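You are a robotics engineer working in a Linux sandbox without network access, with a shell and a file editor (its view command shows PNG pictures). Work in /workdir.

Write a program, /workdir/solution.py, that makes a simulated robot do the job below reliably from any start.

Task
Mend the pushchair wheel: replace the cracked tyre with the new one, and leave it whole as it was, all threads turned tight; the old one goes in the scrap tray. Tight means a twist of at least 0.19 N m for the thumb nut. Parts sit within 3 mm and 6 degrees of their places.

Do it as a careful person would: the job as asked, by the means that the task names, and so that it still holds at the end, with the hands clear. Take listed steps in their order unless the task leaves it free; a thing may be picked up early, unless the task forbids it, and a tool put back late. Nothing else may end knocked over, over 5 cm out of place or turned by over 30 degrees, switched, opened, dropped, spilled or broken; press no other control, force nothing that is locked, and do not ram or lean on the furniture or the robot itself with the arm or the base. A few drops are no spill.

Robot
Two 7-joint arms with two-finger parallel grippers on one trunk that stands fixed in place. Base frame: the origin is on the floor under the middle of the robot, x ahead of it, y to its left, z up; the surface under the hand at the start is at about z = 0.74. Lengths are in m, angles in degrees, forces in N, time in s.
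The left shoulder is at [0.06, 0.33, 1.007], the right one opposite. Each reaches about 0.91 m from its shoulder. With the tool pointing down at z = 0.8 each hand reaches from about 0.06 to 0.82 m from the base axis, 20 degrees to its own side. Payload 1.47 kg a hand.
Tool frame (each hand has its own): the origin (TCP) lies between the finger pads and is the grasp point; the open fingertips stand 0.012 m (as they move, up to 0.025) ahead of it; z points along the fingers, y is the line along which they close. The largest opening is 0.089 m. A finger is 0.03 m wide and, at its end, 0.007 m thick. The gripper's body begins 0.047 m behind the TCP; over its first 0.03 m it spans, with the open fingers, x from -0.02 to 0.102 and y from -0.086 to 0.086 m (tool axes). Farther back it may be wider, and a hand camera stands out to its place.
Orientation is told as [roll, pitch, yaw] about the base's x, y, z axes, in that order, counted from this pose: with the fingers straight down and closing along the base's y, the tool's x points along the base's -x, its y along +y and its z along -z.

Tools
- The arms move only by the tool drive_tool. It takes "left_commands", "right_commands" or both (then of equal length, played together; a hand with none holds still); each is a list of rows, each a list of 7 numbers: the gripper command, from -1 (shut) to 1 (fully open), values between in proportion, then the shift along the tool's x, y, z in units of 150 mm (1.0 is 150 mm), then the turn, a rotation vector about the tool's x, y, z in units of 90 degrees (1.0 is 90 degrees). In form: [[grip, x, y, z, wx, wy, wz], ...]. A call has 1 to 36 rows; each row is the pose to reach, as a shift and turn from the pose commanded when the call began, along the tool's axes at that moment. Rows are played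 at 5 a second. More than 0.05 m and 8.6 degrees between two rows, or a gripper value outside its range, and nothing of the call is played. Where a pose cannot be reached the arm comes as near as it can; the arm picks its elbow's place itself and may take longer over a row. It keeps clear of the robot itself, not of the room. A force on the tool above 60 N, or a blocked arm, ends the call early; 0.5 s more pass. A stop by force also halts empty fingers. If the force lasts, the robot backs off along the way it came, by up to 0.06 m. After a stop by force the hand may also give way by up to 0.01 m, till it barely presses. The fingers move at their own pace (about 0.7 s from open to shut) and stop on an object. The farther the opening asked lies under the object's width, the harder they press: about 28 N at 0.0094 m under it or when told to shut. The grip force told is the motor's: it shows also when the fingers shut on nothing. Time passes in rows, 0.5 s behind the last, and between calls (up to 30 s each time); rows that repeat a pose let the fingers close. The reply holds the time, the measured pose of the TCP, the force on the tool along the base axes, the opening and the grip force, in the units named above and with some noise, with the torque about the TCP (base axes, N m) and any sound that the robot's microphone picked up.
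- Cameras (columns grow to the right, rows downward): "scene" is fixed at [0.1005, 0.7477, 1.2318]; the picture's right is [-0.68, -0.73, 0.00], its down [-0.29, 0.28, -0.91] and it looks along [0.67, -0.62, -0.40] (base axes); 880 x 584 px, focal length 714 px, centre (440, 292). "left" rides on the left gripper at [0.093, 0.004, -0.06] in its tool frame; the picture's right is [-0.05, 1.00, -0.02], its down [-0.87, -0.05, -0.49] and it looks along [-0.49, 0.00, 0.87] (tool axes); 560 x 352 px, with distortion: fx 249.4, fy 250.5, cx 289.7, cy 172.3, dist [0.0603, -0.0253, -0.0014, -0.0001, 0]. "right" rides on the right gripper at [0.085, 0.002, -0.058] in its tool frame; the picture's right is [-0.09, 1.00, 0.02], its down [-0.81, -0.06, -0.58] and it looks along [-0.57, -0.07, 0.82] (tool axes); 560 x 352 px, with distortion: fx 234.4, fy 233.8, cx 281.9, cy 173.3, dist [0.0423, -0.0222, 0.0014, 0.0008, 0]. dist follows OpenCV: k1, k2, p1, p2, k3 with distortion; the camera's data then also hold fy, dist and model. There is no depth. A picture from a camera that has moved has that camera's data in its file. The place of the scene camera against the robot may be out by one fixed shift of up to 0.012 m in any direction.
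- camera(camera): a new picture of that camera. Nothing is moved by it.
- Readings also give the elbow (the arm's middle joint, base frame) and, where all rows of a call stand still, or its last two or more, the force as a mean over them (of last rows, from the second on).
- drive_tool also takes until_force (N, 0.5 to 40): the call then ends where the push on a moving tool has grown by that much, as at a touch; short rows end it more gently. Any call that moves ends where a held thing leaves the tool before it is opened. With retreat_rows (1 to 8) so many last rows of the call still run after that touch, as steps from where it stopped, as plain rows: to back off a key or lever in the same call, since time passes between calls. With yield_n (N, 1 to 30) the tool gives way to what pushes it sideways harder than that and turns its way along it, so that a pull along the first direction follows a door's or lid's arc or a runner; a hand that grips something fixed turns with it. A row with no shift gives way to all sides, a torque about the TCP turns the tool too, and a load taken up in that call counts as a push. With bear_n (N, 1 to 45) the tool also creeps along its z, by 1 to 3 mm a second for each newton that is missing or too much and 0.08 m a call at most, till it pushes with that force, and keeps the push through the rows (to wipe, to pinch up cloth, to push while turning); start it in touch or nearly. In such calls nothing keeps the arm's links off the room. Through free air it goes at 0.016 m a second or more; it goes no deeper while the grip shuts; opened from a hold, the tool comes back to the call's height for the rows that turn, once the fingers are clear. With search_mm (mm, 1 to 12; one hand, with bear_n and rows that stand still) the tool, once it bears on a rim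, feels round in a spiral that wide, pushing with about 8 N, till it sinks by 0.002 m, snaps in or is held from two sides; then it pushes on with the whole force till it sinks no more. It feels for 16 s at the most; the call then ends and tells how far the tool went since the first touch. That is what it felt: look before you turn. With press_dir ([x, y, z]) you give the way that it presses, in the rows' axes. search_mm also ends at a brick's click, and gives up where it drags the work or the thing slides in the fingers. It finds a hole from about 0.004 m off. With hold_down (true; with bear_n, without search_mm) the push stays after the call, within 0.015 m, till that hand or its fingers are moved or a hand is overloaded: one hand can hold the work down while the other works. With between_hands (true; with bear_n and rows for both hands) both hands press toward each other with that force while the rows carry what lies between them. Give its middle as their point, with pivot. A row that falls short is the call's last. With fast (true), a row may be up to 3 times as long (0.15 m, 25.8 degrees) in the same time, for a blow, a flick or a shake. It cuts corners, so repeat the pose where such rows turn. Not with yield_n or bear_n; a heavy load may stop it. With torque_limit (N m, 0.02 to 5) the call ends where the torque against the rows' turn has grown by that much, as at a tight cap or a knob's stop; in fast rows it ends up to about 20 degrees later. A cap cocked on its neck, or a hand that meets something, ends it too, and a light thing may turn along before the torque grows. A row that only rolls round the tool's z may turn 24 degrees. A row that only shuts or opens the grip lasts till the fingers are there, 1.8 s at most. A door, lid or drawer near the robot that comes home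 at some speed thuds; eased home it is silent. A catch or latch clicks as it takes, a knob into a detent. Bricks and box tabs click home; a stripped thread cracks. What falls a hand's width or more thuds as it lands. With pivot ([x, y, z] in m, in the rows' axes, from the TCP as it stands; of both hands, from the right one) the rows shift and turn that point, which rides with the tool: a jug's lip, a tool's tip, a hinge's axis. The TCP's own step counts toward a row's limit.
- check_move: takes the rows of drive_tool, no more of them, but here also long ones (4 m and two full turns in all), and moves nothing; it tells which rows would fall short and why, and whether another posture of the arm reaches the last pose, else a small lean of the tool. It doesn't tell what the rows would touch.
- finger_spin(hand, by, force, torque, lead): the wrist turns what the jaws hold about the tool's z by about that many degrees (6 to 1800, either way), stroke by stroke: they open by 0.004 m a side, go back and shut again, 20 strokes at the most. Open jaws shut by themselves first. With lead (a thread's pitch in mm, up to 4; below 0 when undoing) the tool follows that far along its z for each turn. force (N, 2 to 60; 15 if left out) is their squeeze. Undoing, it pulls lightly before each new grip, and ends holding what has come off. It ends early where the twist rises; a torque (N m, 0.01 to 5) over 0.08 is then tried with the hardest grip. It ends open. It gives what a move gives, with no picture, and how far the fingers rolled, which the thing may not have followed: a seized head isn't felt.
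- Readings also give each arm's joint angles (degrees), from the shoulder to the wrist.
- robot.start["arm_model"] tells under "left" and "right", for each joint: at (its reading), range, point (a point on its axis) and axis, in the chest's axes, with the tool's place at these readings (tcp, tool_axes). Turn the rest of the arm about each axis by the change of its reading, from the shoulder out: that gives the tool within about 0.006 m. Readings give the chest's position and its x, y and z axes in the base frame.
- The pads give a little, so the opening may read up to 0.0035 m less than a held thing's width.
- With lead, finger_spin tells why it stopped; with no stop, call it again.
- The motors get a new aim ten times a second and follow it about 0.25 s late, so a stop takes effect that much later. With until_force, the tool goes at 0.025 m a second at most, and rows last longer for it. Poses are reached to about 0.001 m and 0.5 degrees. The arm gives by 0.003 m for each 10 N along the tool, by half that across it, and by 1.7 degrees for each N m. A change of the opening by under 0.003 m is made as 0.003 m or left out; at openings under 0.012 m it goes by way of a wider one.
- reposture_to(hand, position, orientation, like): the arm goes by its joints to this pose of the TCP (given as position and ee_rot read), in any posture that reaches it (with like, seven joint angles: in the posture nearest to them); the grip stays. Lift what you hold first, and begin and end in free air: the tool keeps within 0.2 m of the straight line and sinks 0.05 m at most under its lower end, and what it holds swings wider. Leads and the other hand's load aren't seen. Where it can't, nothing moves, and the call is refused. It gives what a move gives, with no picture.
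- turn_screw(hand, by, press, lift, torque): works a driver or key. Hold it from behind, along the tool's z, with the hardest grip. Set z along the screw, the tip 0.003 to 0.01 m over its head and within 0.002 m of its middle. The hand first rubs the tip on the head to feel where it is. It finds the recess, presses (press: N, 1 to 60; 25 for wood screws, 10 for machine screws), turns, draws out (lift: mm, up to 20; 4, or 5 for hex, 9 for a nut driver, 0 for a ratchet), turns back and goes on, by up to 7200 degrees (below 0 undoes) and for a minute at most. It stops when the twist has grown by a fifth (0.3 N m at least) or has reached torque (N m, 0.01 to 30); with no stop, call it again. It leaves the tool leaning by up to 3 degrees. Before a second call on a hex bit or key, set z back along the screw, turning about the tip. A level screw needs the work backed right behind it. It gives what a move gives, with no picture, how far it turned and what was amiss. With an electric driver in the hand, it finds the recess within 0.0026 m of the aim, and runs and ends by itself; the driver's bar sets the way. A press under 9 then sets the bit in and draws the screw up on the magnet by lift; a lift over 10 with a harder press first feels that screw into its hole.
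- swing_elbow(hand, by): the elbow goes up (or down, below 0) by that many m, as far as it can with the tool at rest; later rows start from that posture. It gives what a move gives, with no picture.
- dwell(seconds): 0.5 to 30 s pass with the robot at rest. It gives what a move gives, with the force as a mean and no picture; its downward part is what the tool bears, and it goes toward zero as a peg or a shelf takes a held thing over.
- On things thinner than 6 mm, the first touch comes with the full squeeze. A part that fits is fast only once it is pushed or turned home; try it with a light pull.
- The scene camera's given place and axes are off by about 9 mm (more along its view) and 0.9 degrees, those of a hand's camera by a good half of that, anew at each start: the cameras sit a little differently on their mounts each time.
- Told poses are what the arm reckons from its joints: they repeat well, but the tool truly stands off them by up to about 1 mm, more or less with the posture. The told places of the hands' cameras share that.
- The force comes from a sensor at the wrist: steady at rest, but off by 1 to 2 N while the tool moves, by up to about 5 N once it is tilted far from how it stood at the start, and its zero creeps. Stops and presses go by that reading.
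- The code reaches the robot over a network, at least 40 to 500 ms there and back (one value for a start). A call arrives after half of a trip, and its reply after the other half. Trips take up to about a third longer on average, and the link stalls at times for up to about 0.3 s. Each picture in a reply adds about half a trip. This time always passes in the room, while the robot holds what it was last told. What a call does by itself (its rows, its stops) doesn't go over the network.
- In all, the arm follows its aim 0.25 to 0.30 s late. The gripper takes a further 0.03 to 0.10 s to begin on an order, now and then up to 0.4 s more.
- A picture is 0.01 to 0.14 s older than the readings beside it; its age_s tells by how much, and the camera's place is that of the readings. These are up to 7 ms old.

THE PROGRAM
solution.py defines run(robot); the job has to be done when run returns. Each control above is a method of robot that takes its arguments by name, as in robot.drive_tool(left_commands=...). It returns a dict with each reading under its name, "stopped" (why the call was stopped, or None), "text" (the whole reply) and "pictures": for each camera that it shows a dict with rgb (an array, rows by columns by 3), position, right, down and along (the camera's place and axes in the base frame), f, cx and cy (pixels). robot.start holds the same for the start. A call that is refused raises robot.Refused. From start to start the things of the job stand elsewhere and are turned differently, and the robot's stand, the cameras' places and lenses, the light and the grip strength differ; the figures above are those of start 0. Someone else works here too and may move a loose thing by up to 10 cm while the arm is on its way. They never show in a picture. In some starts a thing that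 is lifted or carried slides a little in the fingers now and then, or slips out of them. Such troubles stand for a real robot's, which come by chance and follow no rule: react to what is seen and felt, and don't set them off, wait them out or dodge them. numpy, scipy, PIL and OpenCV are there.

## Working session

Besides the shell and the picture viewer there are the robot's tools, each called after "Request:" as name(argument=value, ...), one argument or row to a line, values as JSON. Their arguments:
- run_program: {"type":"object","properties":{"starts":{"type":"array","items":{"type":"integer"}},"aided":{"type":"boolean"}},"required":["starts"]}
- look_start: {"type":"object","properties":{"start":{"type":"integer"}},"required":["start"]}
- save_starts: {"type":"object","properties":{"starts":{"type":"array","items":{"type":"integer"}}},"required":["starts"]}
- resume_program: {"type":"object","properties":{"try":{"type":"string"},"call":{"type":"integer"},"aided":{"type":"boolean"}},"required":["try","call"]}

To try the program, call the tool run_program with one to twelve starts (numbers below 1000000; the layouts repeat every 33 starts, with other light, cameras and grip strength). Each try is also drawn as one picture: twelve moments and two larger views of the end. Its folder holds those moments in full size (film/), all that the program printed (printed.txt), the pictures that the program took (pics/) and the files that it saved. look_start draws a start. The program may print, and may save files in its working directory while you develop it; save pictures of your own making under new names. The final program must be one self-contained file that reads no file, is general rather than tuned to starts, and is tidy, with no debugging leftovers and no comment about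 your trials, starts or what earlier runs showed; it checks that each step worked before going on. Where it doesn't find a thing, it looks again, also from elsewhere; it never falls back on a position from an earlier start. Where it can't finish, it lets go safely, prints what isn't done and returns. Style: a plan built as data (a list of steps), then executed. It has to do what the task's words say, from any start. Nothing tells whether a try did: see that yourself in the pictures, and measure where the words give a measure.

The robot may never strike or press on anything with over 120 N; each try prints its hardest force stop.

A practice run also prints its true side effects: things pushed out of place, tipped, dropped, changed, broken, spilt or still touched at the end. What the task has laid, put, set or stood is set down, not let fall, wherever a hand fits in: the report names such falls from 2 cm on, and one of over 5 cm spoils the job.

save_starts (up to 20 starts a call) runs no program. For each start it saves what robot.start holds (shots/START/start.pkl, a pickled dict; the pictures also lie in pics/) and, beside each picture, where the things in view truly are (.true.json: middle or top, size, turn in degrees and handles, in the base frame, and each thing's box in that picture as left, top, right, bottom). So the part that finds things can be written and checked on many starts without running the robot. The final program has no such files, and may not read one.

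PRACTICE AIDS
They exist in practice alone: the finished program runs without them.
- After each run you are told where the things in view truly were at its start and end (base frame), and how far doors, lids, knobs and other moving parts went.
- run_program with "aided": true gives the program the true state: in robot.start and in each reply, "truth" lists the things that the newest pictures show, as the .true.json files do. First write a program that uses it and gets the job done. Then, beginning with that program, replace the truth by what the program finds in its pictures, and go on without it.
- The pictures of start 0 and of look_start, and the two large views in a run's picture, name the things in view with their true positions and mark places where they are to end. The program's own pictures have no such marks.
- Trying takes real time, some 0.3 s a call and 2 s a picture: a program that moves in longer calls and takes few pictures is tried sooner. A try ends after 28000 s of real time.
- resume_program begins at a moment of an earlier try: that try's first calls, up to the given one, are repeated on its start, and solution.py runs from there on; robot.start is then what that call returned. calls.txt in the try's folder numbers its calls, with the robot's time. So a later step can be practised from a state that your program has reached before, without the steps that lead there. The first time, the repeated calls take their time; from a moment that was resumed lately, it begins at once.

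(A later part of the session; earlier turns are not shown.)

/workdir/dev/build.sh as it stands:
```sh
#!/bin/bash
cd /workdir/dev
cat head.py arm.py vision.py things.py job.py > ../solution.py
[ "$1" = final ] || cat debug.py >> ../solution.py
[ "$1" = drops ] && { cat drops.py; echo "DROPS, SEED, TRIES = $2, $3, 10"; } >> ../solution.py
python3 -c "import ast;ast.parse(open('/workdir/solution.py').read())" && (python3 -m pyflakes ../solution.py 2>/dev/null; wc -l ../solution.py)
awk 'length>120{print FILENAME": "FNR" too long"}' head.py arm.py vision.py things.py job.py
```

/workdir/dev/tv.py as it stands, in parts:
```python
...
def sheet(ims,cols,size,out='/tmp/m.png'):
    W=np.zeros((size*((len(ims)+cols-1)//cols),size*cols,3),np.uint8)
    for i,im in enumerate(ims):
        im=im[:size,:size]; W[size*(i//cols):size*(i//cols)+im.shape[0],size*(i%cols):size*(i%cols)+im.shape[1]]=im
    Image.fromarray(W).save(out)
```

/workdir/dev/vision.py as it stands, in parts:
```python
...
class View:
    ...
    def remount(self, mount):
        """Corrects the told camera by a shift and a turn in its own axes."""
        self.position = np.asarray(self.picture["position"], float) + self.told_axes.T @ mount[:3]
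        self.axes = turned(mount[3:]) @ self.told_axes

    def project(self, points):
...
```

```bash
cd /workdir; dev/lg 018_start3 "DROP" 90 190; ls runs/018_start3 | head -70 | tr '\n' ' '
```

```text
[ 62] DROP hub cap [-155. -43.5 156.7]
[ 63] drive_tool [] ['heard: thud'] p [-155.4 -43.3 185.1] yaw -31 F [ 0. -0.1 -0.3] gap 51.7
[ 64] TROUBLE dropped on purpose ['set_aside', 'park', 'set_down', 'carry', 'travel']
[ 64] == lift the hand clear
[ 66] == pull the hub cap off
[ 68] v011 spot_standing hub cap True 0.82 [-195.5 -4.2 0.1] lean 0.0 err [ 0.6 -0.4 -0.3] tilt 180 yaw 134.0 
[ 68] v011 tell_ends hub cap True 0.82 [-195.5 -4.2 36.1] lean 180.0 err [ 0.6 -0.4 -0.3] tilt 180 yaw 134.0 
[ 71] v012 spot_again hub cap True 0.85 [-194.9 -4. 36.4] lean 179.6 err [ 1.3 -0.1 0. ] tilt 180 yaw 134.0 
[ 71] roomiest hub cap [-196.5 0.7 30.4] [ 0. -22. -60.6]
[ 79] feel False rel [ 0. 0.2 -0.5] h 77.9 F [-0.4 0.2 -0.2] gap 60.1
[ 79] v013 spot_again hub cap True 0.84 [-195.1 -5.1 36.6] lean 178.4 err [ 1. -0.8 0.2] tilt 180 yaw 134.0 
[ 82] v014 between hub cap 0.96
[ 88] v015 hold hub cap True 0.67/0.67 [-6.3 -0.1 -2. ] lean [ 0.3 -156.9] gap 40.0 err [ 0.8 -1.5 -0.8] tilt 180 yaw 134.0
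[ 88] roomiest hub cap [-154.5 -38.1 34. ] [ 0.3 48. -70.7]
[ 92] v016 hold hub cap True 0.70/0.70 [-6.3 -0.2 -2.4] lean [ 0.1 -157.2] gap 40.0 err [-0.1 0.4 -1.3] tilt 110 yaw 151.0
[ 94] v017 hold hub cap True 0.74/0.74 [-6.4 -0.2 -2.4] lean [ 0.1 -157.7] gap 40.0 err [-0.3 0.8 -1.6] tilt 110 yaw 151.0
[ 100] feel True rel [0.2 0.4 9.3] h 31.4 F [-0.2 0. 0.2] gap 40.0
[ 106] v018 spot_standing hub cap False 0.00 true [-147.1 -39.8 20.4] tilt 90 
[ 106] v018 spot_fallen hub cap True 0.79 [-145.9 -57.5 19.9] lean 90.0 err [ 0.8 0.3 -0.5] tilt 90 yaw -180.0 
[ 106] v018 tell_ends hub cap True 0.79 [-145.9 -57.5 19.9] lean 90.0 err [ 0.8 0.3 -0.5] tilt 90 yaw -180.0 
[ 109] v019 spot_again hub cap True 0.80 [-146.1 -57.3 19.6] lean 89.1 err [ 0.5 0.5 -0.5] tilt 90 yaw -180.0 
[ 109] TROUBLE the hub cap does not stand on the table ['set_aside']
[ 109] == lift the hand clear
[ 110] == pull the hub cap off
[ 112] v020 spot_standing hub cap False 0.00 true [-147.1 -39.8 20.4] tilt 90 
[ 112] v020 spot_fallen hub cap True 0.77 [-146. -57.6 20. ] lean 90.0 err [ 0.8 0.2 -0.4] tilt 90 yaw -180.0 
[ 112] v020 tell_ends hub cap True 0.77 [-146. -57.6 20. ] lean 90.0 err [ 0.8 0.2 -0.4] tilt 90 yaw -180.0 
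[ 112] roomiest hub cap [-146.3 -43.3 30.2] [ 0. 20. -68.5]
[ 120] feel False rel [0.3 0.7 0.2] h 78.9 F [ 0. 0. -0.2] gap 60.1
[ 120] v021 spot_again hub cap True 0.81 [-146.4 -56.8 20.3] lean 89.5 err [0.5 0.9 0.1] tilt 90 yaw -180.0 
[ 124] v022 between hub cap 0.88
[ 129] v023 hold hub cap True 0.83/0.83 [-16.6 -0. 5.6] lean [ 0.3 -107.4] gap 39.6 err [0.3 1.2 0.1] tilt 89 yaw -177.0
[ 129] roomiest hub cap [-154.6 -37. 33.3] [ 0.3 48. -70.8]
[ 131] v024 hold hub cap True 0.77/0.77 [-16.5 -0. 5.7] lean [ 0.4 -106.9] gap 39.6 err [-0.1 1.3 0.7] tilt 61 yaw -117.0
[ 134] v025 hold hub cap True 0.77/0.77 [-16.3 -0.1 5.3] lean [ 0.3 -107.1] gap 39.6 err [0.4 1.6 1.4] tilt 62 yaw -117.0
[ 139] feel True rel [ 0.3 -0.1 12.8] h 33.7 F [0.4 0.1 0.1] gap 39.6
[ 145] v026 spot_standing hub cap False 0.00 true [-158.1 -21.8 20.4] tilt 90 
[ 145] v026 spot_fallen hub cap True 0.75 [-157.1 -8.1 20. ] lean 90.0 err [ 0.6 -4.4 -0.4] tilt 90 yaw 178.0 
[ 145] v026 tell_ends hub cap True 0.75 [-157.9 -44.1 20. ] lean 90.0 err [ 0.6 -4.4 -0.4] tilt 90 yaw 178.0 
[ 145] TROUBLE the hub cap does not stand on the table ['set_aside']
[ 145] == lift the hand clear
[ 147] == pull the hub cap off
[ 148] v027 spot_standing hub cap False 0.00 true [-158.1 -21.8 20.4] tilt 90 
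[ 148] v027 spot_fallen hub cap True 0.77 [-158. -40. 20.] lean 90.0 err [ 0.5 -0.3 -0.4] tilt 90 yaw 178.0 
[ 148] v027 tell_ends hub cap False 0.00 true [-158.1 -21.8 20.4] tilt 90 
[ 151] v028 spot_standing hub cap False 0.00 true [-158.1 -21.8 20.4] tilt 90 
[ 151] v028 spot_fallen hub cap True 0.73 [-157.6 -40.1 19.8] lean 90.0 err [ 0.8 -0.3 -0.6] tilt 90 yaw 178.0 
[ 151] v028 tell_ends hub cap True 0.73 [-157.6 -40.1 19.8] lean 90.0 err [ 0.8 -0.3 -0.6] tilt 90 yaw 178.0 
[ 151] roomiest hub cap [-157.3 -25.8 30. ] [ 0. 20. -71.9]
[ 160] feel False rel [-0.1 0.4 0.7] h 79.3 F [ 0.4 -0.3 -0.1] gap 60.3
[ 160] v029 spot_again hub cap True 0.78 [-158.2 -39.8 19.9] lean 89.7 err [ 0.4 -0. -0.4] tilt 90 yaw 178.0 
[ 164] v030 between hub cap 0.83
[ 169] v031 hold hub cap True 0.82/0.82 [-17.1 -0.1 6.6] lean [ 0.8 -107.5] gap 39.6 err [ 0.2 0.6 -1.1] tilt 90 yaw 179.0
[ 169] roomiest hub cap [-154.6 -37.4 34.3] [ 0.8 48. -70.8]
[ 172] v032 hold hub cap True 0.86/0.86 [-16.8 -0.3 6.4] lean [ 0.7 -107.3] gap 39.6 err [-0.1 1.2 -0.4] tilt 62 yaw -134.0
[ 174] v033 hold hub cap True 0.84/0.84 [-16.7 -0.2 5.9] lean [ 0.8 -107.2] gap 39.6 err [-0. 0.7 0.1] tilt 62 yaw -134.0
[ 180] feel True rel [ 0.3 -0. 12. ] h 33.5 F [ 0.2 -0.1 0.2] gap 39.6
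[ 186] v034 spot_standing hub cap False 0.00 true [-160.1 -22.8 19.4] tilt 89 
[ 186] v034 spot_fallen hub cap True 0.73 [-160. -41.3 19.9] lean 90.0 err [ 0.3 -0.5 0.5] tilt 89 yaw 180.0 
[ 186] v034 tell_ends hub cap False 0.00 true [-160.1 -22.8 19.4] tilt 89 
[ 189] v035 spot_standing hub cap False 0.00 true [-160.1 -22.8 19.4] tilt 89 
[ 189] v035 spot_fallen hub cap True 0.78 [-160.2 -41. 19.9] lean 90.0 err [-0.1 -0.2 0.5] tilt 89 yaw 180.0 
[ 189] v035 tell_ends hub cap True 0.78 [-160.2 -41. 19.9] lean 90.0 err [-0.1 -0.2 0.5] tilt 89 yaw 180.0 
[ 189] TROUBLE the hub cap does not stand on the table ['set_aside']
[ 189] == lift the hand clear
[ 190] == pull the hub cap off
[ 193] v036 spot_standing hub cap False 0.00 true [-160.1 -22.8 19.4] tilt 89 
[ 193] v036 spot_fallen hub cap True 0.83 [-159.7 -9.3 19.9] lean 90.0 err [ 0.2 -4.5 0.5] tilt 89 yaw 180.0 
[ 193] v036 tell_ends hub cap True 0.83 [-160.1 -45.3 19.9] lean 90.0 err [ 0.2 -4.5 0.5] tilt 89 yaw 180.0 
[ 193] roomiest hub cap [-160. -31. 30.1] [ 0. 20. -70.8]
[ 200] feel False rel [-0.2 0.3 -0.3] h 78.4 F [ 0.3 -0.1 -0.2] gap 59.6
[ 200] v037 spot_again hub cap False 0.00 true [-160.1 -22.8 19.4] tilt 89 
[ 200] TROUBLE the hub cap is no longer where it was ['set_aside', 'take', 'pick_with', 'pick', 'reach_for']
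[ 200] == lift the hand clear
[ 203] == pull the hub cap off
[ 205] v038 spot_standing hub cap False 0.00 true [-160.1 -22.8 19.4] tilt 89 
[ 205] v038 spot_fallen hub cap True 0.77 [-160.1 -40.8 19.9] lean 90.0 err [0.3 0. 0.5] tilt 89 yaw 180.0 
[ 205] v038 tell_ends hub cap False 0.00 true [-160.1 -22.8 19.4] tilt 89 
[ 208] v039 spot_standing hub cap False 0.00 true [-160.1 -22.8 19.4] tilt 89 
[ 208] v039 spot_fallen hub cap True 0.79 [-160.3 -40.9 19.8] lean 90.0 err [-0.1 -0.1 0.4] tilt 89 yaw 180.0 
[ 208] v039 tell_ends hub cap True 0.79 [-160.1 -4.9 19.8] lean 90.0 err [-0.1 -0.1 0.4] tilt 89 yaw 180.0 
[ 212] v040 spot_again hub cap True 0.86 [-159.4 -8.7 20.2] lean 91.6 err [ 0.3 -3.9 0.3] tilt 89 yaw 180.0 
[ 212] roomiest hub cap [-160.3 -27.1 30.2] [ 0. -22. -251.]
[ 223] feel False rel [-0.1 -0.2 -0.1] h 78.0 F [ 0.3 -0.2 -0.3] gap 59.6
[ 223] v041 spot_again hub cap True 0.96 [-160. -8.1 19.7] lean 90.9 err [-0.1 -3.3 0.1] tilt 89 yaw 180.0 
[ 227] v042 between hub cap 0.90
[ 232] v043 hold hub cap True 0.98/0.98 [-15.8 -0.1 18.2] lean [ 0.5 -68. ] gap 39.2 err [ 0. -2.9 -0.3] tilt 89 yaw 180.0
[ 232] roomiest hub cap [-154.4 -46.8 30.8] [ 0.5 48. -59.7]
[ 241] v044 hold hub cap True 0.97/0.97 [-15.6 0. 18.3] lean [ 0.5 -67.9] gap 39.2 err [-0.7 2.1 3. ] tilt 160 yaw -34.0
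[ 243] v045 hold hub cap True 0.92/0.92 [-15.5 -0.1 18.2] lean [ 0.5 -67.8] gap 39.2 err [-0.2 1.9 3.4] tilt 160 yaw -34.0
calls.txt film film.png log.txt map.png pics printed.txt solution.py v000_survey.pkl v001_calibrate.pkl v002_calibrate.pkl v003_calibrate.pkl v004_calibrate.pkl v005_calibrate.pkl v006_calibrate.pkl v007_locate.pkl v008_reach_for.pkl v009_reach_for.pkl v010_check_hold.pkl v011_locate.pkl v012_confirmed.pkl v013_reach_for.pkl v014_reach_for.pkl v015_check_hold.pkl v016_check_hold.pkl v017_check_hold.pkl v018_locate.pkl v019_confirmed.pkl v020_locate.pkl v021_reach_for.pkl v022_reach_for.pkl v023_check_hold.pkl v024_check_hold.pkl v025_check_hold.pkl v026_locate.pkl v027_locate.pkl v028_locate.pkl v029_reach_for.pkl v030_reach_for.pkl v031_check_hold.pkl v032_check_hold.pkl v033_check_hold.pkl v034_locate.pkl v035_locate.pkl v036_locate.pkl v037_reach_for.pkl v038_locate.pkl v039_locate.pkl v040_confirmed.pkl v041_reach_for.pkl v042_reach_for.pkl v043_check_hold.pkl v044_check_hold.pkl v045_check_hold.pkl v046_locate.pkl v047_confirmed.pkl v048_locate.pkl v049_reach_for.pkl v050_reach_for.pkl v051_check_hold.pkl v052_check_hold.pkl v053_check_hold.pkl v054_locate.pkl v055_confirmed.pkl v056_locate.pkl v057_reach_for.pkl v058_reach_for.pkl v059_check_hold.pkl v060_locate.pkl v061_locate.pkl 
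```

```bash
cd /workdir; dev/lg 018_start21 "DROP" 30 190
```

```text
[ 82] DROP hub cap [-24.2 10.5 155.7]
[ 83] drive_tool [] ['heard: thud'] p [-73.5 31.2 184.3] yaw -42 F [-0.2 0.1 -0.4] gap 51.3
[ 85] TROUBLE dropped on purpose ['set_aside', 'park', 'set_down', 'carry', 'travel']
[ 85] == lift the hand clear
[ 86] == pull the hub cap off
[ 88] v011 spot_standing hub cap False 0.00 true [-298.3 101.3 18.6] tilt 0 
[ 88] v011 spot_fallen hub cap False 0.00 true [-298.3 101.3 18.6] tilt 0 (2s)
[ 94] v012 spot_standing hub cap False 0.00 true [-298.3 101.3 18.6] tilt 0 
[ 94] v012 spot_fallen hub cap False 0.00 true [-298.3 101.3 18.6] tilt 0 (2s)
[ 100] v013 spot_standing hub cap False 0.00 true [-298.3 101.3 18.6] tilt 0 
[ 100] v013 spot_fallen hub cap False 0.00 true [-298.3 101.3 18.6] tilt 0 
[ 107] v014 spot_standing hub cap False 0.00 true [-298.3 101.3 18.6] tilt 0 
[ 107] v014 spot_fallen hub cap False 0.00 true [-298.3 101.3 18.6] tilt 0 (2s)
[ 112] v015 spot_standing hub cap False 0.00 true [-298.3 101.3 18.6] tilt 0 
[ 112] v015 spot_fallen hub cap False 0.00 true [-298.3 101.3 18.6] tilt 0 (7s)
[ 124] v016 spot_standing hub cap False 0.00 true [-298.3 101.3 18.6] tilt 0 
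[ 124] v016 spot_fallen hub cap False 0.00 true [-298.3 101.3 18.6] tilt 0 (5s)
[ 135] v017 spot_standing hub cap False 0.00 true [-298.3 101.3 18.6] tilt 0 
[ 135] v017 spot_fallen hub cap False 0.00 true [-298.3 101.3 18.6] tilt 0 (5s)
[ 145] v018 spot_standing hub cap False 0.00 true [-298.3 101.3 18.6] tilt 0 
[ 145] v018 spot_fallen hub cap False 0.00 true [-298.3 101.3 18.6] tilt 0 (8s)
[ 145] TROUBLE the hub cap is not to be seen ['set_aside', 'locate']
[ 145] == lift the hand clear
[ 155] == pull the hub cap off
[ 158] v019 spot_standing hub cap False 0.00 true [-298.3 101.3 18.6] tilt 0 
[ 158] v019 spot_fallen hub cap False 0.00 true [-298.3 101.3 18.6] tilt 0 (2s)
[ 164] v020 spot_standing hub cap False 0.00 true [-298.3 101.3 18.6] tilt 0 
[ 164] v020 spot_fallen hub cap False 0.00 true [-298.3 101.3 18.6] tilt 0 (2s)
[ 170] v021 spot_standing hub cap False 0.00 true [-298.3 101.3 18.6] tilt 0 
[ 170] v021 spot_fallen hub cap False 0.00 true [-298.3 101.3 18.6] tilt 0 
```

```bash
cd /workdir/dev; ./build.sh
```

```text
1364 ../solution.py
vision.py: 136 too long
job.py: 240 too long
job.py: 332 too long
```

Request:
run_program(
  starts=[3,21,1,0,5,9,10,11],
  aided=true,
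)

```text
start 3: the program ran to its end; ended at 865 s after 275 calls; force stops 0; side effects: none; picture: runs/019_start3/film.png
truly, at the start (base frame, m): inner rim middle [0.646, 0.207, 0.786], turned -78.0 degrees; new tyre middle [0.699, -0.06, 0.752], turned 0.0 degrees; outer rim middle [0.646, 0.207, 0.813], turned -78.0 degrees; hub cap middle [0.646, 0.207, 0.85], turned -78.0 degrees; cracked tyre middle [0.646, 0.207, 0.796], turned -78.0 degrees; scrap top [0.609, 0.429, 0.741], turned -92.0 degrees; scrap tray middle [0.609, 0.429, 0.751], turned -92.0 degrees
truly, at the end (base frame, m): inner rim middle [0.646, 0.207, 0.786], turned -78.0 degrees; new tyre middle [0.647, 0.208, 0.796], turned 30.0 degrees; outer rim middle [0.646, 0.207, 0.813], turned -80.0 degrees; hub cap middle [0.646, 0.207, 0.85], turned -79.0 degrees; cracked tyre middle [0.614, 0.433, 0.756], turned -56.0 degrees
The wheel is mended, and the cracked tyre lies in the scrap tray.

start 21: the program ran to its end; ended at 895 s after 265 calls; force stops 0; side effects: none; picture: runs/019_start21/film.png
truly, at the start (base frame, m): new tyre middle [0.503, -0.362, 0.752], turned 87.0 degrees; outer rim middle [0.609, -0.168, 0.813], turned -90.0 degrees; hub cap middle [0.609, -0.168, 0.85], turned -90.0 degrees; cracked tyre middle [0.609, -0.168, 0.796], turned -90.0 degrees; scrap top [0.558, 0.098, 0.741], turned -90.0 degrees; scrap tray middle [0.558, 0.098, 0.751], turned -90.0 degrees
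truly, at the end (base frame, m): new tyre middle [0.61, -0.168, 0.796], turned 119.0 degrees; outer rim middle [0.609, -0.168, 0.813], turned -90.0 degrees; hub cap middle [0.609, -0.168, 0.85], turned -90.0 degrees; cracked tyre middle [0.561, 0.097, 0.756], turned -86.0 degrees; scrap top [0.558, 0.099, 0.741], turned -90.0 degrees
The wheel is mended, and the cracked tyre lies in the scrap tray.

start 1: the program ran to its end; ended at 869 s after 274 calls; force stops 0; side effects: none; picture: runs/019_start1/film.png
truly, at the start (base frame, m): new tyre middle [0.775, 0.555, 0.745], turned -38.0 degrees; outer rim middle [0.621, 0.285, 0.806], turned -81.0 degrees; hub cap middle [0.621, 0.285, 0.843], turned -81.0 degrees; cracked tyre middle [0.621, 0.285, 0.789], turned -81.0 degrees; scrap top [0.603, 0.082, 0.734], turned -72.0 degrees; scrap tray middle [0.603, 0.082, 0.744], turned -72.0 degrees
truly, at the end (base frame, m): new tyre middle [0.621, 0.286, 0.789], turned -49.0 degrees; outer rim middle [0.621, 0.286, 0.806], turned -81.0 degrees; hub cap middle [0.621, 0.285, 0.843], turned -81.0 degrees; cracked tyre middle [0.605, 0.079, 0.749], turned -132.0 degrees; scrap top [0.603, 0.082, 0.734], turned -72.0 degrees
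Trying to fit the spacer: the spacer is no longer where it was
The wheel is mended, and the cracked tyre lies in the scrap tray.

start 0: the program ran to its end; ended at 837 s after 281 calls; force stops 0; side effects: none; picture: runs/019_start0/film.png
truly, at the start (base frame, m): new tyre middle [0.57, 0.428, 0.755], turned 1.0 degrees; outer rim middle [0.648, 0.264, 0.816], turned -79.0 degrees; hub cap middle [0.648, 0.264, 0.853], turned -79.0 degrees; cracked tyre middle [0.648, 0.264, 0.799], turned -79.0 degrees; scrap top [0.689, 0.015, 0.744], turned -80.0 degrees; scrap tray middle [0.689, 0.015, 0.754], turned -80.0 degrees
truly, at the end (base frame, m): new tyre middle [0.648, 0.264, 0.799], turned 34.0 degrees; outer rim middle [0.648, 0.264, 0.816], turned -79.0 degrees; hub cap middle [0.648, 0.264, 0.853], turned -77.0 degrees; cracked tyre middle [0.69, 0.013, 0.759], turned -129.0 degrees; scrap top [0.689, 0.015, 0.744], turned -80.0 degrees
Trying to fit the hub cap and press it home: the hub cap is no longer where it was
The wheel is mended, and the cracked tyre lies in the scrap tray.

start 5: the program ran to its end; ended at 892 s after 278 calls; force stops 0; side effects: none; picture: runs/019_start5/film.png
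truly, at the start (base frame, m): new tyre middle [0.572, -0.378, 0.763], turned -40.0 degrees; outer rim middle [0.635, -0.107, 0.824], turned -85.0 degrees; hub cap middle [0.635, -0.107, 0.861], turned -85.0 degrees; cracked tyre middle [0.635, -0.107, 0.807], turned -85.0 degrees; scrap top [0.532, 0.101, 0.752], turned -71.0 degrees; scrap tray middle [0.532, 0.101, 0.762], turned -71.0 degrees
truly, at the end (base frame, m): new tyre middle [0.635, -0.107, 0.807], turned 36.0 degrees; outer rim middle [0.635, -0.107, 0.824], turned -86.0 degrees; hub cap middle [0.635, -0.107, 0.861], turned -85.0 degrees; cracked tyre middle [0.535, 0.102, 0.767], turned -64.0 degrees; scrap top [0.532, 0.101, 0.752], turned -71.0 degrees
The wheel is mended, and the cracked tyre lies in the scrap tray.

start 9: the program ran to its end; ended at 463 s after 166 calls; force stops 0; side effects: none; picture: runs/019_start9/film.png
truly, at the start (base frame, m): new tyre middle [0.597, 0.356, 0.752], turned -148.0 degrees; outer rim middle [0.622, 0.228, 0.813], turned -85.0 degrees; hub cap middle [0.622, 0.228, 0.85], turned -85.0 degrees; cracked tyre middle [0.622, 0.228, 0.796], turned -85.0 degrees; scrap top [0.688, -0.066, 0.741], turned -98.0 degrees
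truly, at the end (base frame, m): inner rim middle [0.622, 0.228, 0.786], turned -86.0 degrees; new tyre middle [0.597, 0.356, 0.752], turned -148.0 degrees; outer rim middle [0.397, 0.089, 0.753], turned -115.0 degrees; axle spacer middle [0.467, 0.269, 0.742], turned -74.0 degrees; thumb nut middle [0.468, 0.188, 0.744], turned -52.0 degrees; hub cap middle [0.528, 0.1, 0.755], turned 79.0 degrees; cracked tyre middle [0.568, 0.548, 0.752], turned -53.0 degrees; scrap top [0.688, -0.066, 0.741], turned -98.0 degrees
Trying to unscrew the thumb nut: the left arm did not arrive: stopped in row 9 (left hand): the held thing left the tool; the commanded pose is now the measured one
Trying to put the cracked tyre in the scrap tray: the left arm did not arrive: the place is out of reach
Trying to put the cracked tyre in the scrap tray: the left arm did not arrive: the place is out of reach
Trying to put the cracked tyre in the scrap tray: the left arm did not arrive: the place is out of reach
Trying to put the cracked tyre in the scrap tray: the left arm did not arrive: the place is out of reach
Trying to put the cracked tyre in the scrap tray: the left arm did not arrive: the place is out of reach
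Trying to put the cracked tyre in the scrap tray: the left arm did not arrive: the place is out of reach
Trying to put the cracked tyre in the scrap tray: the left arm did not arrive: the place is out of reach
Trying to put the cracked tyre in the scrap tray: the left arm did not arrive: the place is out of reach
Not done: put the cracked tyre in the scrap tray; fit the new tyre; fit the outer rim; fit the spacer; fit the thumb nut and turn it tight; fit the hub cap and press it home; take the hands clear

start 10: the program ran to its end; ended at 733 s after 265 calls; force stops 0; side effects: none; picture: runs/019_start10/film.png
truly, at the start (base frame, m): inner rim middle [0.636, 0.375, 0.779], turned -75.0 degrees; new tyre middle [0.611, 0.549, 0.745], turned 24.0 degrees; outer rim middle [0.636, 0.375, 0.806], turned -75.0 degrees; hub cap middle [0.636, 0.375, 0.843], turned -75.0 degrees; cracked tyre middle [0.636, 0.375, 0.789], turned -75.0 degrees; scrap top [0.707, 0.134, 0.734], turned -112.0 degrees; scrap tray middle [0.707, 0.134, 0.744], turned -112.0 degrees
truly, at the end (base frame, m): new tyre middle [0.637, 0.375, 0.789], turned 5.0 degrees; outer rim middle [0.636, 0.375, 0.806], turned -74.0 degrees; hub cap middle [0.636, 0.375, 0.843], turned -75.0 degrees; cracked tyre middle [0.709, 0.135, 0.749], turned -98.0 degrees; scrap top [0.707, 0.134, 0.734], turned -112.0 degrees
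The wheel is mended, and the cracked tyre lies in the scrap tray.

start 11: the program ran to its end; ended at 832 s after 272 calls; force stops 0; side effects: none; picture: runs/019_start11/film.png
truly, at the start (base frame, m): new tyre middle [0.658, -0.128, 0.756], turned 109.0 degrees; outer rim middle [0.643, 0.123, 0.817], turned -85.0 degrees; hub cap middle [0.643, 0.123, 0.854], turned -85.0 degrees; cracked tyre middle [0.643, 0.123, 0.8], turned -85.0 degrees; scrap top [0.637, 0.331, 0.745], turned -57.0 degrees
truly, at the end (base frame, m): new tyre middle [0.643, 0.124, 0.8], turned 146.0 degrees; outer rim middle [0.643, 0.123, 0.817], turned -85.0 degrees; hub cap middle [0.643, 0.123, 0.854], turned -86.0 degrees; cracked tyre middle [0.638, 0.331, 0.76], turned -105.0 degrees; scrap top [0.637, 0.331, 0.745], turned -57.0 degrees
The wheel is mended, and the cracked tyre lies in the scrap tray.
```

```bash
cd /workdir; dev/lg 019_start9 "== put the cracked" 50 190; grep -B6 -A8 "left the tool" runs/019_start9/log.txt | cut -c1-190 | head -30; grep -h ELBOW runs/019*/log.txt | cut -c1-150 | tail
```

```text
[ 373] == put the cracked tyre in the scrap tray
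[ 376] v037 tray True 0.95 [ 68.2 -297. 0. ] [ 3.3 -3.9]
[ 380] v038 spot_standing cracked tyre True 0.82 [ 0.2 -0.5 43.2] lean 1.0 err [ 1.2 -1.2 -0.9] tilt 0 yaw -85.0 
[ 380] roomiest cracked tyre [-55.2 -20.2 90.7] [ -0. 0. -56.8]
[ 384] v039 spot_standing cracked tyre True 0.76 [ 0.2 -0.3 44.3] lean 0.5 err [ 1.3 -1.2 0.1] tilt 0 yaw -85.0 
[ 386] v040 between cracked tyre 0.59
[ 393] v041 hold cracked tyre True 0.34/0.75 [-0.6 58.9 43.7] lean [-5.4 1. ] gap 19.5 err [-0.1 -0.4 0.4] tilt 5 yaw -86.0
[ 397] v042 tray True 0.98 [ 68. -296.8 0. ] [ 3.2 -3.7]
[ 397] roomiest cracked tyre [ 18.1 -274.7 53. ] [ -5.4 -1. -79.3]
[ 399] drive_tool [] ['left hand out of reach, approached as far as the arm can: row 3 (row 3: the arm is stretched; short by 0.013 m and 5.0 degrees)'] p [ 14.1 -267.7 211.6] yaw -92 F [-0.
[ 399] TROUBLE the left arm did not arrive: the place is out of reach ['scrap', 'set_down', 'carry', 'travel']
[ 399] == lift the hand clear
[ 401] == put the cracked tyre in the scrap tray
[ 402] v043 tray True 0.95 [ 68.1 -296.9 0. ] [ 3.2 -3.8]
[ 402] roomiest cracked tyre [ 18.2 -274.8 53. ] [ -5.4 -1. -79.3]
[ 404] drive_tool [] ['left hand out of reach, approached as far as the arm can: row 3 (row 3: the arm is stretched; short by 0.014 m and 5.0 degrees)'] p [ 13.8 -266.7 211.8] yaw -92 F [ 0.
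[ 404] TROUBLE the left arm did not arrive: the place is out of reach ['scrap', 'set_down', 'carry', 'travel']
[ 404] == lift the hand clear
[ 406] == put the cracked tyre in the scrap tray
[ 408] v044 tray True 0.96 [ 68.2 -296.6 0. ] [ 3.3 -3.5]
[ 408] roomiest cracked tyre [ 18.3 -274.6 53. ] [ -5.4 -1. -79.3]
[ 410] drive_tool [] ['left hand out of reach, approached as far as the arm can: row 3 (row 3: the arm is stretched; short by 0.013 m and 5.0 degrees)'] p [ 13.9 -267.2 211.7] yaw -92 F [-0.
[ 410] TROUBLE the left arm did not arrive: the place is out of reach ['scrap', 'set_down', 'carry', 'travel']
[ 410] == lift the hand clear
[ 412] == put the cracked tyre in the scrap tray
[ 414] v045 tray True 0.96 [ 68. -296.9 0. ] [ 3.1 -3.8]
[ 414] roomiest cracked tyre [ 18.1 -274.9 53. ] [ -5.4 -1. -79.3]
[ 416] drive_tool [] ['left hand out of reach, approached as far as the arm can: row 3 (row 3: the arm is stretched; short by 0.013 m and 5.0 degrees)'] p [ 14.4 -267.8 211.6] yaw -92 F [-0.
[ 416] TROUBLE the left arm did not arrive: the place is out of reach ['scrap', 'set_down', 'carry', 'travel']
[ 416] == lift the hand clear
[ 418] == put the cracked tyre in the scrap tray
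[ 420] v046 tray True 0.96 [ 67.8 -296.9 0. ] [ 3. -3.8]
[ 420] roomiest cracked tyre [ 18. -274.8 53. ] [ -5.4 -1. -79.3]
[ 423] drive_tool [] ['left hand out of reach, approached as far as the arm can: row 3 (row 3: the arm is stretched; short by 0.015 m and 5.0 degrees)'] p [ 12.6 -266.7 211.8] yaw -92 F [ 0.
[ 423] TROUBLE the left arm did not arrive: the place is out of reach ['scrap', 'set_down', 'carry', 'travel']
[ 423] == lift the hand clear
[ 425] == put the cracked tyre in the scrap tray
[ 426] v047 tray True 0.96 [ 68.1 -296.7 0. ] [ 3.2 -3.6]
[ 426] roomiest cracked tyre [ 18.2 -274.7 53. ] [ -5.4 -1. -79.3]
[ 428] drive_tool [] ['left hand out of reach, approached as far as the arm can: row 3 (row 3: the arm is stretched; short by 0.007 m and 3.0 degrees)'] p [ 13.7 -268.5 206. ] yaw -93 F [-0.
[ 428] TROUBLE the left arm did not arrive: the place is out of reach ['scrap', 'set_down', 'carry', 'travel']
[ 428] == lift the hand clear
[ 430] == put the cracked tyre in the scrap tray
[ 432] v048 tray True 0.95 [ 68.1 -296.9 0. ] [ 3.2 -3.8]
[ 432] roomiest cracked tyre [ 18.2 -274.9 53. ] [ -5.4 -1. -79.3]
[ 434] drive_tool [] ['left hand out of reach, approached as far as the arm can: row 3 (row 3: the arm is stretched; short by 0.014 m and 5.0 degrees)'] p [ 14. -266.8 212.3] yaw -92 F [ 0. 
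[ 434] TROUBLE the left arm did not arrive: the place is out of reach ['scrap', 'set_down', 'carry', 'travel']
[ 434] == lift the hand clear
[ 436] == put the cracked tyre in the scrap tray
[ 438] v049 tray True 0.96 [ 67.9 -296.9 0. ] [ 3.1 -3.8]
[ 216] finger_spin [] ['fingers rolled: -940.0', 'strokes: 6'] p [ -0.3   0.3 134.8] yaw -70 F [ 0.  -0.2 -0.2] gap 41.9
[ 291] finger_spin [] ['fingers rolled: -930.0', 'strokes: 6', 'stopped: it has come off its thread and is still held'] p [ -0.1   1.2 144.6] yaw -30 F [-0.2 -0.1 -0.7] gap 27.7
[ 293] v019 hold thumb nut True 0.97/0.97 [-0.3  0.  28.3] lean [-0.7  1.5] gap 27.7 err [ 1.7 -0.4 -0. ] tilt 0 yaw -22.0
[ 293] roomiest thumb nut [-155.8  -37.8   28.3] [ -0.7  -1.5 -10.1]
[ 295] swing
[ 297] v020 hold thumb nut True 0.95/0.95 [-0.3  0.  31.4] lean [-0.6  1.4] gap 27.7 err [ 1.1 -0.4 -0.4] tilt 1 yaw -52.0
[ 300] TROUBLE the left arm did not arrive: stopped in row 9 (left hand): the held thing left the tool; the commanded pose is now the measured one ['set_aside', 'park', 'set_down', 'lower']
[ 300] == lift the hand clear
[ 303] == unscrew the thumb nut
[ 306] v021 spot_standing thumb nut True 0.78 [-154.2  -39.7   -0. ] lean 0.0 err [ 1.  -0.6 -0.2] tilt 0 yaw -52.0 
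[ 309] v022 spot_again thumb nut True 0.72 [-154.1  -39.8   -0.3] lean 0.6 err [ 1.  -0.7 -0.5] tilt 0 yaw -52.0 
[ 309] == take the spacer off
[ 312] v023 spot_standing spacer True 0.69 [ 0.  -0.  92.4] lean 0.0 err [ 1.2 -0.9  0.3] tilt 0 yaw -85.0 
[ 312] roomiest spacer [  0.   -0.  119.9] [ -0.   0. -60.]
[ 313] swing
[  38] ELBOW left [ 26.3  44.5 119.3] [-42.1  48.   74.2  83.8 -46.   82.3 -74. ] [65.  26.3 95.5]
[  44] ELBOW left [ 22.1  42.4 123.9] [-44.7  33.2  62.2  94.9 -30.8  70.8 -79.9] [62.3 28.9 94.4]
[  36] ELBOW left [ 21.8  43.3 123.7] [-46.   32.4  53.2  90.2 -26.9  71.2 -83.1] [63.8 38.  94.5]
[  35] ELBOW left [ 28.5  42.2 117.9] [-34.4  51.6  75.3  80.  -49.4  84.8 -73.3] [65.1 20.4 95.2]
```

```bash
cd /workdir; grep -H -A4 -B1 "left the tool\|slipped" runs/01[0-79]*/log.txt | sed 's/array//g; s/  */ /g; s/; the commanded pose is now the measured one//' | cut -c1-230 | head -40; grep -n "" runs/019_start9/calls.txt | sed -n 68,76p | cut -c1-250; grep -h TROUBLE runs/01[3-9]*/log.txt | grep -v purpose | cut -c8-80 | sort | uniq -c | sort -rn
```

```text
runs/014_start2/log.txt- [ 437] feel False rel [-0.1 0.3 0. ] h 91.5 F [-0.2 0.4 0.2] gap 39.2
runs/014_start2/log.txt: [ 441] TROUBLE Trouble('the right arm did not arrive: stopped in row 8 (right hand): the held thing left the tool') ['scrap', 'take', 'pick_with', 'pick', 'rise', '_move', 'move', 'play']
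runs/014_start2/log.txt- [ 441] == lift the hand clear
runs/014_start2/log.txt- [ 443] == put the cracked tyre in the scrap tray
runs/014_start2/log.txt- [ 446] v042 tray True ('0.96', ([ -1.7, 183.1, 0. ]), ([ 1.6, -0.9]))
runs/014_start2/log.txt- [ 449] v043 spot cracked tyre True 0.89 [-0.9 -0.3 43.6] lean 0.6 yaw -0.1 err [-0.5 -0.3 -0.9] tilt 0 yaw -85.0
--
runs/016_start21/log.txt- [ 321] v020 hold thumb nut True 0.97/0.97 [-0.6 -0.1 30.6] lean [-0.3 0.5] gap 29.2 err [-0.5 0. -0.2] tilt 1 yaw 94.0
runs/016_start21/log.txt: [ 324] TROUBLE Trouble('the right arm did not arrive: stopped in row 9 (right hand): the held thing left the tool') ['set_aside', 'park', 'set_down', 'lower', 'move', 'play']
runs/016_start21/log.txt- [ 324] == lift the hand clear
runs/016_start21/log.txt- [ 328] == unscrew the thumb nut
runs/016_start21/log.txt- [ 334] v021 spot thumb nut True 0.84 [ 18.3 -161.6 -0.1] lean 0.0 yaw 124.6 err [-0.4 0.1 -0.5] tilt 0 yaw 84.0
runs/016_start21/log.txt- [ 334] == take the spacer off
--
runs/016_start3/log.txt- [ 438] feel False rel [ 0.2 -0.3 0.4] h 91.9 F [ 0.1 0.7 -0.2] gap 41.2
runs/016_start3/log.txt: [ 441] TROUBLE Trouble('the left arm did not arrive: stopped in row 7 (left hand): the held thing left the tool') ['scrap', 'take', 'pick_with', 'pick', 'rise', 'move', 'play']
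runs/016_start3/log.txt- [ 441] == lift the hand clear
runs/016_start3/log.txt- [ 443] == put the cracked tyre in the scrap tray
runs/016_start3/log.txt- [ 446] v043 tray True ('1.00', ([-37. , 222.4, 0. ]), ([0.1, 1.1]))
runs/016_start3/log.txt- [ 449] v044 spot cracked tyre True 0.81 [ 1.5 -1.7 43.6] lean 1.1 yaw 0.0 err [ 0.6 -0. -0.8] tilt 0 yaw -77.0
--
runs/019_start9/log.txt-[ 297] v020 hold thumb nut True 0.95/0.95 [-0.3 0. 31.4] lean [-0.6 1.4] gap 27.7 err [ 1.1 -0.4 -0.4] tilt 1 yaw -52.0
runs/019_start9/log.txt:[ 300] TROUBLE the left arm did not arrive: stopped in row 9 (left hand): the held thing left the tool ['set_aside', 'park', 'set_down', 'lower']
runs/019_start9/log.txt-[ 300] == lift the hand clear
runs/019_start9/log.txt-[ 303] == unscrew the thumb nut
runs/019_start9/log.txt-[ 306] v021 spot_standing thumb nut True 0.78 [-154.2 -39.7 -0. ] lean 0.0 err [ 1. -0.6 -0.2] tilt 0 yaw -52.0 
runs/019_start9/log.txt-[ 309] v022 spot_again thumb nut True 0.72 [-154.1 -39.8 -0.3] lean 0.6 err [ 1. -0.7 -0.5] tilt 0 yaw -52.0 
68:68 301.6 s drive_tool
69:69 303.4 s drive_tool
70:70 306.2 s drive_tool
71:71 306.4 s camera
72:72 309.1 s drive_tool
73:73 309.3 s camera
74:74 311.6 s drive_tool
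75:75 311.9 s camera
76:76 313.4 s swing_elbow
      9 TROUBLE the hub cap is not to be seen ['set_aside', 'locate']
      8 TROUBLE the left arm did not arrive: the place is out of reach ['scrap', 
      6 TROUBLE the hub cap does not stand on the table ['set_aside']
      2 9] TROUBLE Trouble('the right arm did not arrive: the place is out of rea
      1 TROUBLE the spacer is no longer where it was ['mount', 'take', 'pick_with
      1 TROUBLE the left arm did not arrive: stopped in row 9 (left hand): the he
      1 TROUBLE the left arm did not arrive: stopped in row 3 (left hand): the he
      1 TROUBLE the left arm did not arrive: stopped in row 16 (left hand): the h
      1 TROUBLE the hub cap is no longer where it was ['set_aside', 'take', 'pick
      1 TROUBLE the hub cap is no longer where it was ['press_cap', 'mount', 'tak
      1 9] TROUBLE Trouble('the left arm did not arrive: the place is out of reac
      1 8] TROUBLE Trouble('the thumb nut does not resist a twist yet') ['tighten
      1 8] TROUBLE Trouble('the right arm did not arrive: the place is out of rea
      1 8] TROUBLE Trouble('the right arm did not arrive: stopped in row 3 (right
      1 8] TROUBLE Trouble('the right arm did not arrive: stopped in row 18 (righ
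      1 8] TROUBLE Trouble('the left arm did not arrive: stopped in row 10 (left 
      1 7] TROUBLE Trouble('the thumb nut does not resist a twist yet') ['tighten
      1 7] TROUBLE Trouble('the right arm did not arrive: the place is out of rea
      1 6] TROUBLE Trouble('the thumb nut does not come off') ['set_aside', 'pick
      1 6] TROUBLE Trouble('the right arm did not arrive: the place is out of rea
      1 6] TROUBLE Trouble('the right arm did not arrive: stopped in row 2 (right
      1 5] TROUBLE Trouble('the thumb nut does not resist a twist yet') ['tighten
      1 5] TROUBLE Trouble('the right arm did not arrive: the place is out of rea
      1 5] TROUBLE Trouble('the right arm did not arrive: stopped in row 9 (right
      1 5] TROUBLE Trouble('the cracked tyre is not to be seen') ['scrap', 'scrap
      1 4] TROUBLE Trouble('the right arm did not arrive: the place is out of rea
      1 4] TROUBLE Trouble('the right arm did not arrive: stopped in row 9 (right
      1 4] TROUBLE Trouble('the left arm did not arrive: stopped in row 2 (left h
      1 3] TROUBLE Trouble('the left arm did not arrive: the place is out of reac
      1 3] TROUBLE Trouble('the cracked tyre is not to be seen') ['scrap', 'scrap
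      1 2] TROUBLE Trouble('the thumb nut does not resist a twist yet') ['tighten
      1 2] TROUBLE Trouble('the right arm did not arrive: the place is out of rea
      1 2] TROUBLE Trouble('the right arm did not arrive: stopped in row 2 (right
      1 2] TROUBLE Trouble('the left arm did not arrive: stopped in row 2 (left h
      1 1] TROUBLE Trouble('the right arm did not arrive: stopped in row 8 (right
      1 1] TROUBLE Trouble('the right arm did not arrive: stopped in row 2 (right
      1 1] TROUBLE Trouble('the left arm did not arrive: the place is out of reac
      1 1] TROUBLE Trouble('the left arm did not arrive: stopped in row 7 (left h
      1 0] TROUBLE Trouble('the thumb nut does not resist a twist yet') ['tighten
      1 0] TROUBLE Trouble('the spacer does not sit in its place') ['mount']
      1 0] TROUBLE Trouble('the right arm did not arrive: stopped in row 2 (right
      1 0] TROUBLE Trouble('the left arm did not arrive: stopped in row 2 (left h
```

```bash
cd /workdir; cat > /tmp/a.py <<'E'
import sys; sys.path.insert(0,'dev'); from tv import *
ims=[]
for n in (11,12,13,18,19,21,26,27,28,29,34,35,36,38,39,40,41,7,8,10):
    f=glob.glob('runs/018_start3/v%03d*'%n)[0]; v=ld(f); v.remount(v.d['mount'])
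    c=np.array(v.d['truth']['hub cap']['centre']); p=v.project(c); r=int(0.04*v.picture['f']/np.linalg.norm(c-v.position))
    im=cv2.getRectSubPix(v.rgb.astype(np.uint8),(2*r,2*r),tuple(map(float,p))); im=cv2.resize(im,(200,200),interpolation=cv2.INTER_CUBIC)
    cv2.putText(im,str(n),(2,14),0,0.5,(255,255,0)); ims.append(im)
sheet(ims,5,200)
E
python3 /tmp/a.py
```

```text
(no output)
```

View /tmp/m.png

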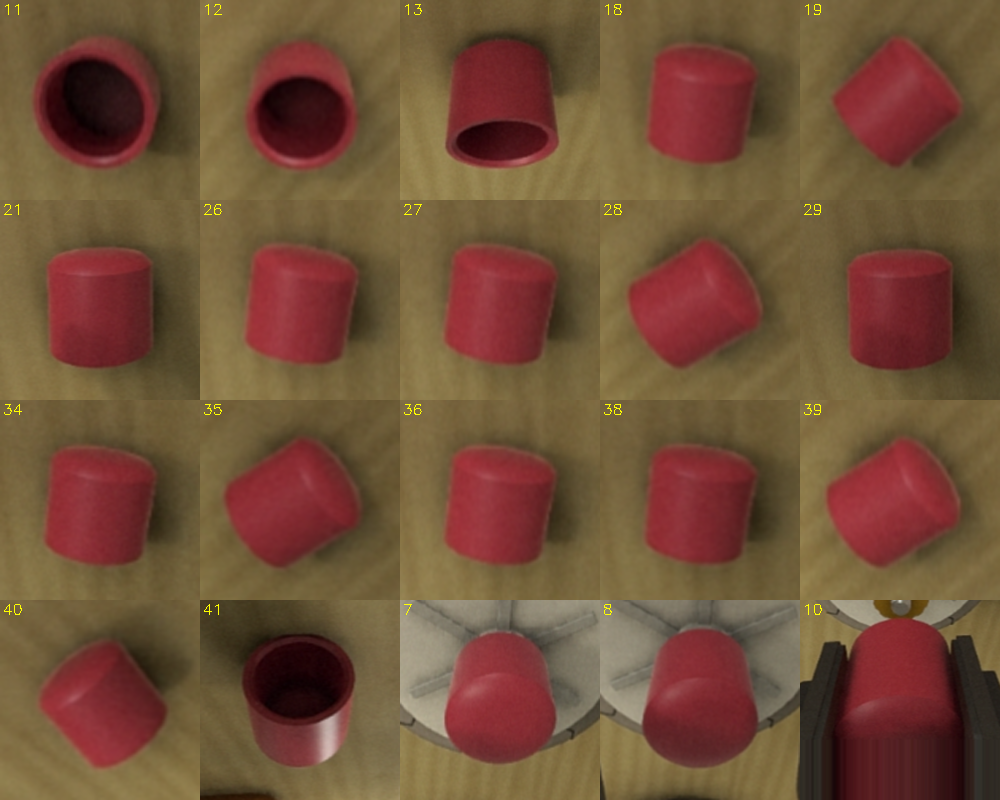

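```bash
cd /workdir; grep -H -A4 -B3 "stopped in row 16 (left hand): the h\|stopped in row 3 (left hand): the he" runs/01*/log.txt | sed 's/array//g; s/  */ /g; s/; the commanded pose is now the measured one//' | cut -c1-220 | head -40; grep -l "left the tool\|slipped" runs/*/printed.txt;  grep -h "left the tool\|slipped" runs/0{09,10,11,12,13}*/printed.txt | cut -c1-200
```

```text
runs/018_start3/log.txt-[ 313] v058 between hub cap 0.86
runs/018_start3/log.txt-[ 319] v059 hold hub cap True 0.95/0.95 [-16.7 0. 6. ] lean [ 0.1 -107.7] gap 39.2 err [-0.2 1.5 -0.1] tilt 90 yaw 1.0
runs/018_start3/log.txt-[ 319] roomiest hub cap [-154.6 -37.2 33.7] [ 0.1 48. -70.8]
runs/018_start3/log.txt:[ 320] drive_tool [] ['heard: thud', 'stopped in row 3 (left hand): the held thing left the tool'] p [-153.1 -39.1 185.5] yaw -89 F [0.3 0.4 0. ] gap 0.0
runs/018_start3/log.txt:[ 320] TROUBLE the left arm did not arrive: stopped in row 3 (left hand): the held thing left the tool ['set_aside', 'park', 'set_down', 'carry', 'travel']
runs/018_start3/log.txt-[ 320] == lift the hand clear
runs/018_start3/log.txt-[ 322] == pull the hub cap off
runs/018_start3/log.txt-[ 324] v060 spot_standing hub cap False 0.00 true [-136.1 42.2 18.4] tilt 180 
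runs/018_start3/log.txt-[ 324] v060 spot_fallen hub cap False 0.00 true [-136.1 42.2 18.4] tilt 180 
--
runs/018_start3/log.txt-[ 381] feel False rel [ 0.3 0.5 -0.4] h 78.3 F [ 0.4 0.1 -0.1] gap 60.1
runs/018_start3/log.txt-[ 381] v071 spot_again hub cap True 0.78 [-152.9 -59.1 20.2] lean 89.7 err [ 0.1 -0.3 -0.1] tilt 90 yaw 180.0 
runs/018_start3/log.txt-[ 384] v072 between hub cap 0.89
runs/018_start3/log.txt:[ 390] drive_tool [] ['heard: thud', 'stopped in row 16 (left hand): the held thing left the tool'] p [-153.1 -44.9 185.1] yaw -90 F [ 0.8 0.4 -0.2] gap 8.0
runs/018_start3/log.txt:[ 390] TROUBLE the left arm did not arrive: stopped in row 16 (left hand): the held thing left the tool ['set_aside', 'take', 'pick_with', 'pick', 'rise']
runs/018_start3/log.txt-[ 390] == lift the hand clear
runs/018_start3/log.txt-[ 391] == let go
runs/013_start6/printed.txt
runs/014_start2/printed.txt
runs/016_start21/printed.txt
runs/016_start3/printed.txt
runs/019_start9/printed.txt
Trying to fit the hub cap and press it home: the left arm fell short: stopped in row 14 (left hand): the held thing left the tool; the commanded pose is now the measured one
```

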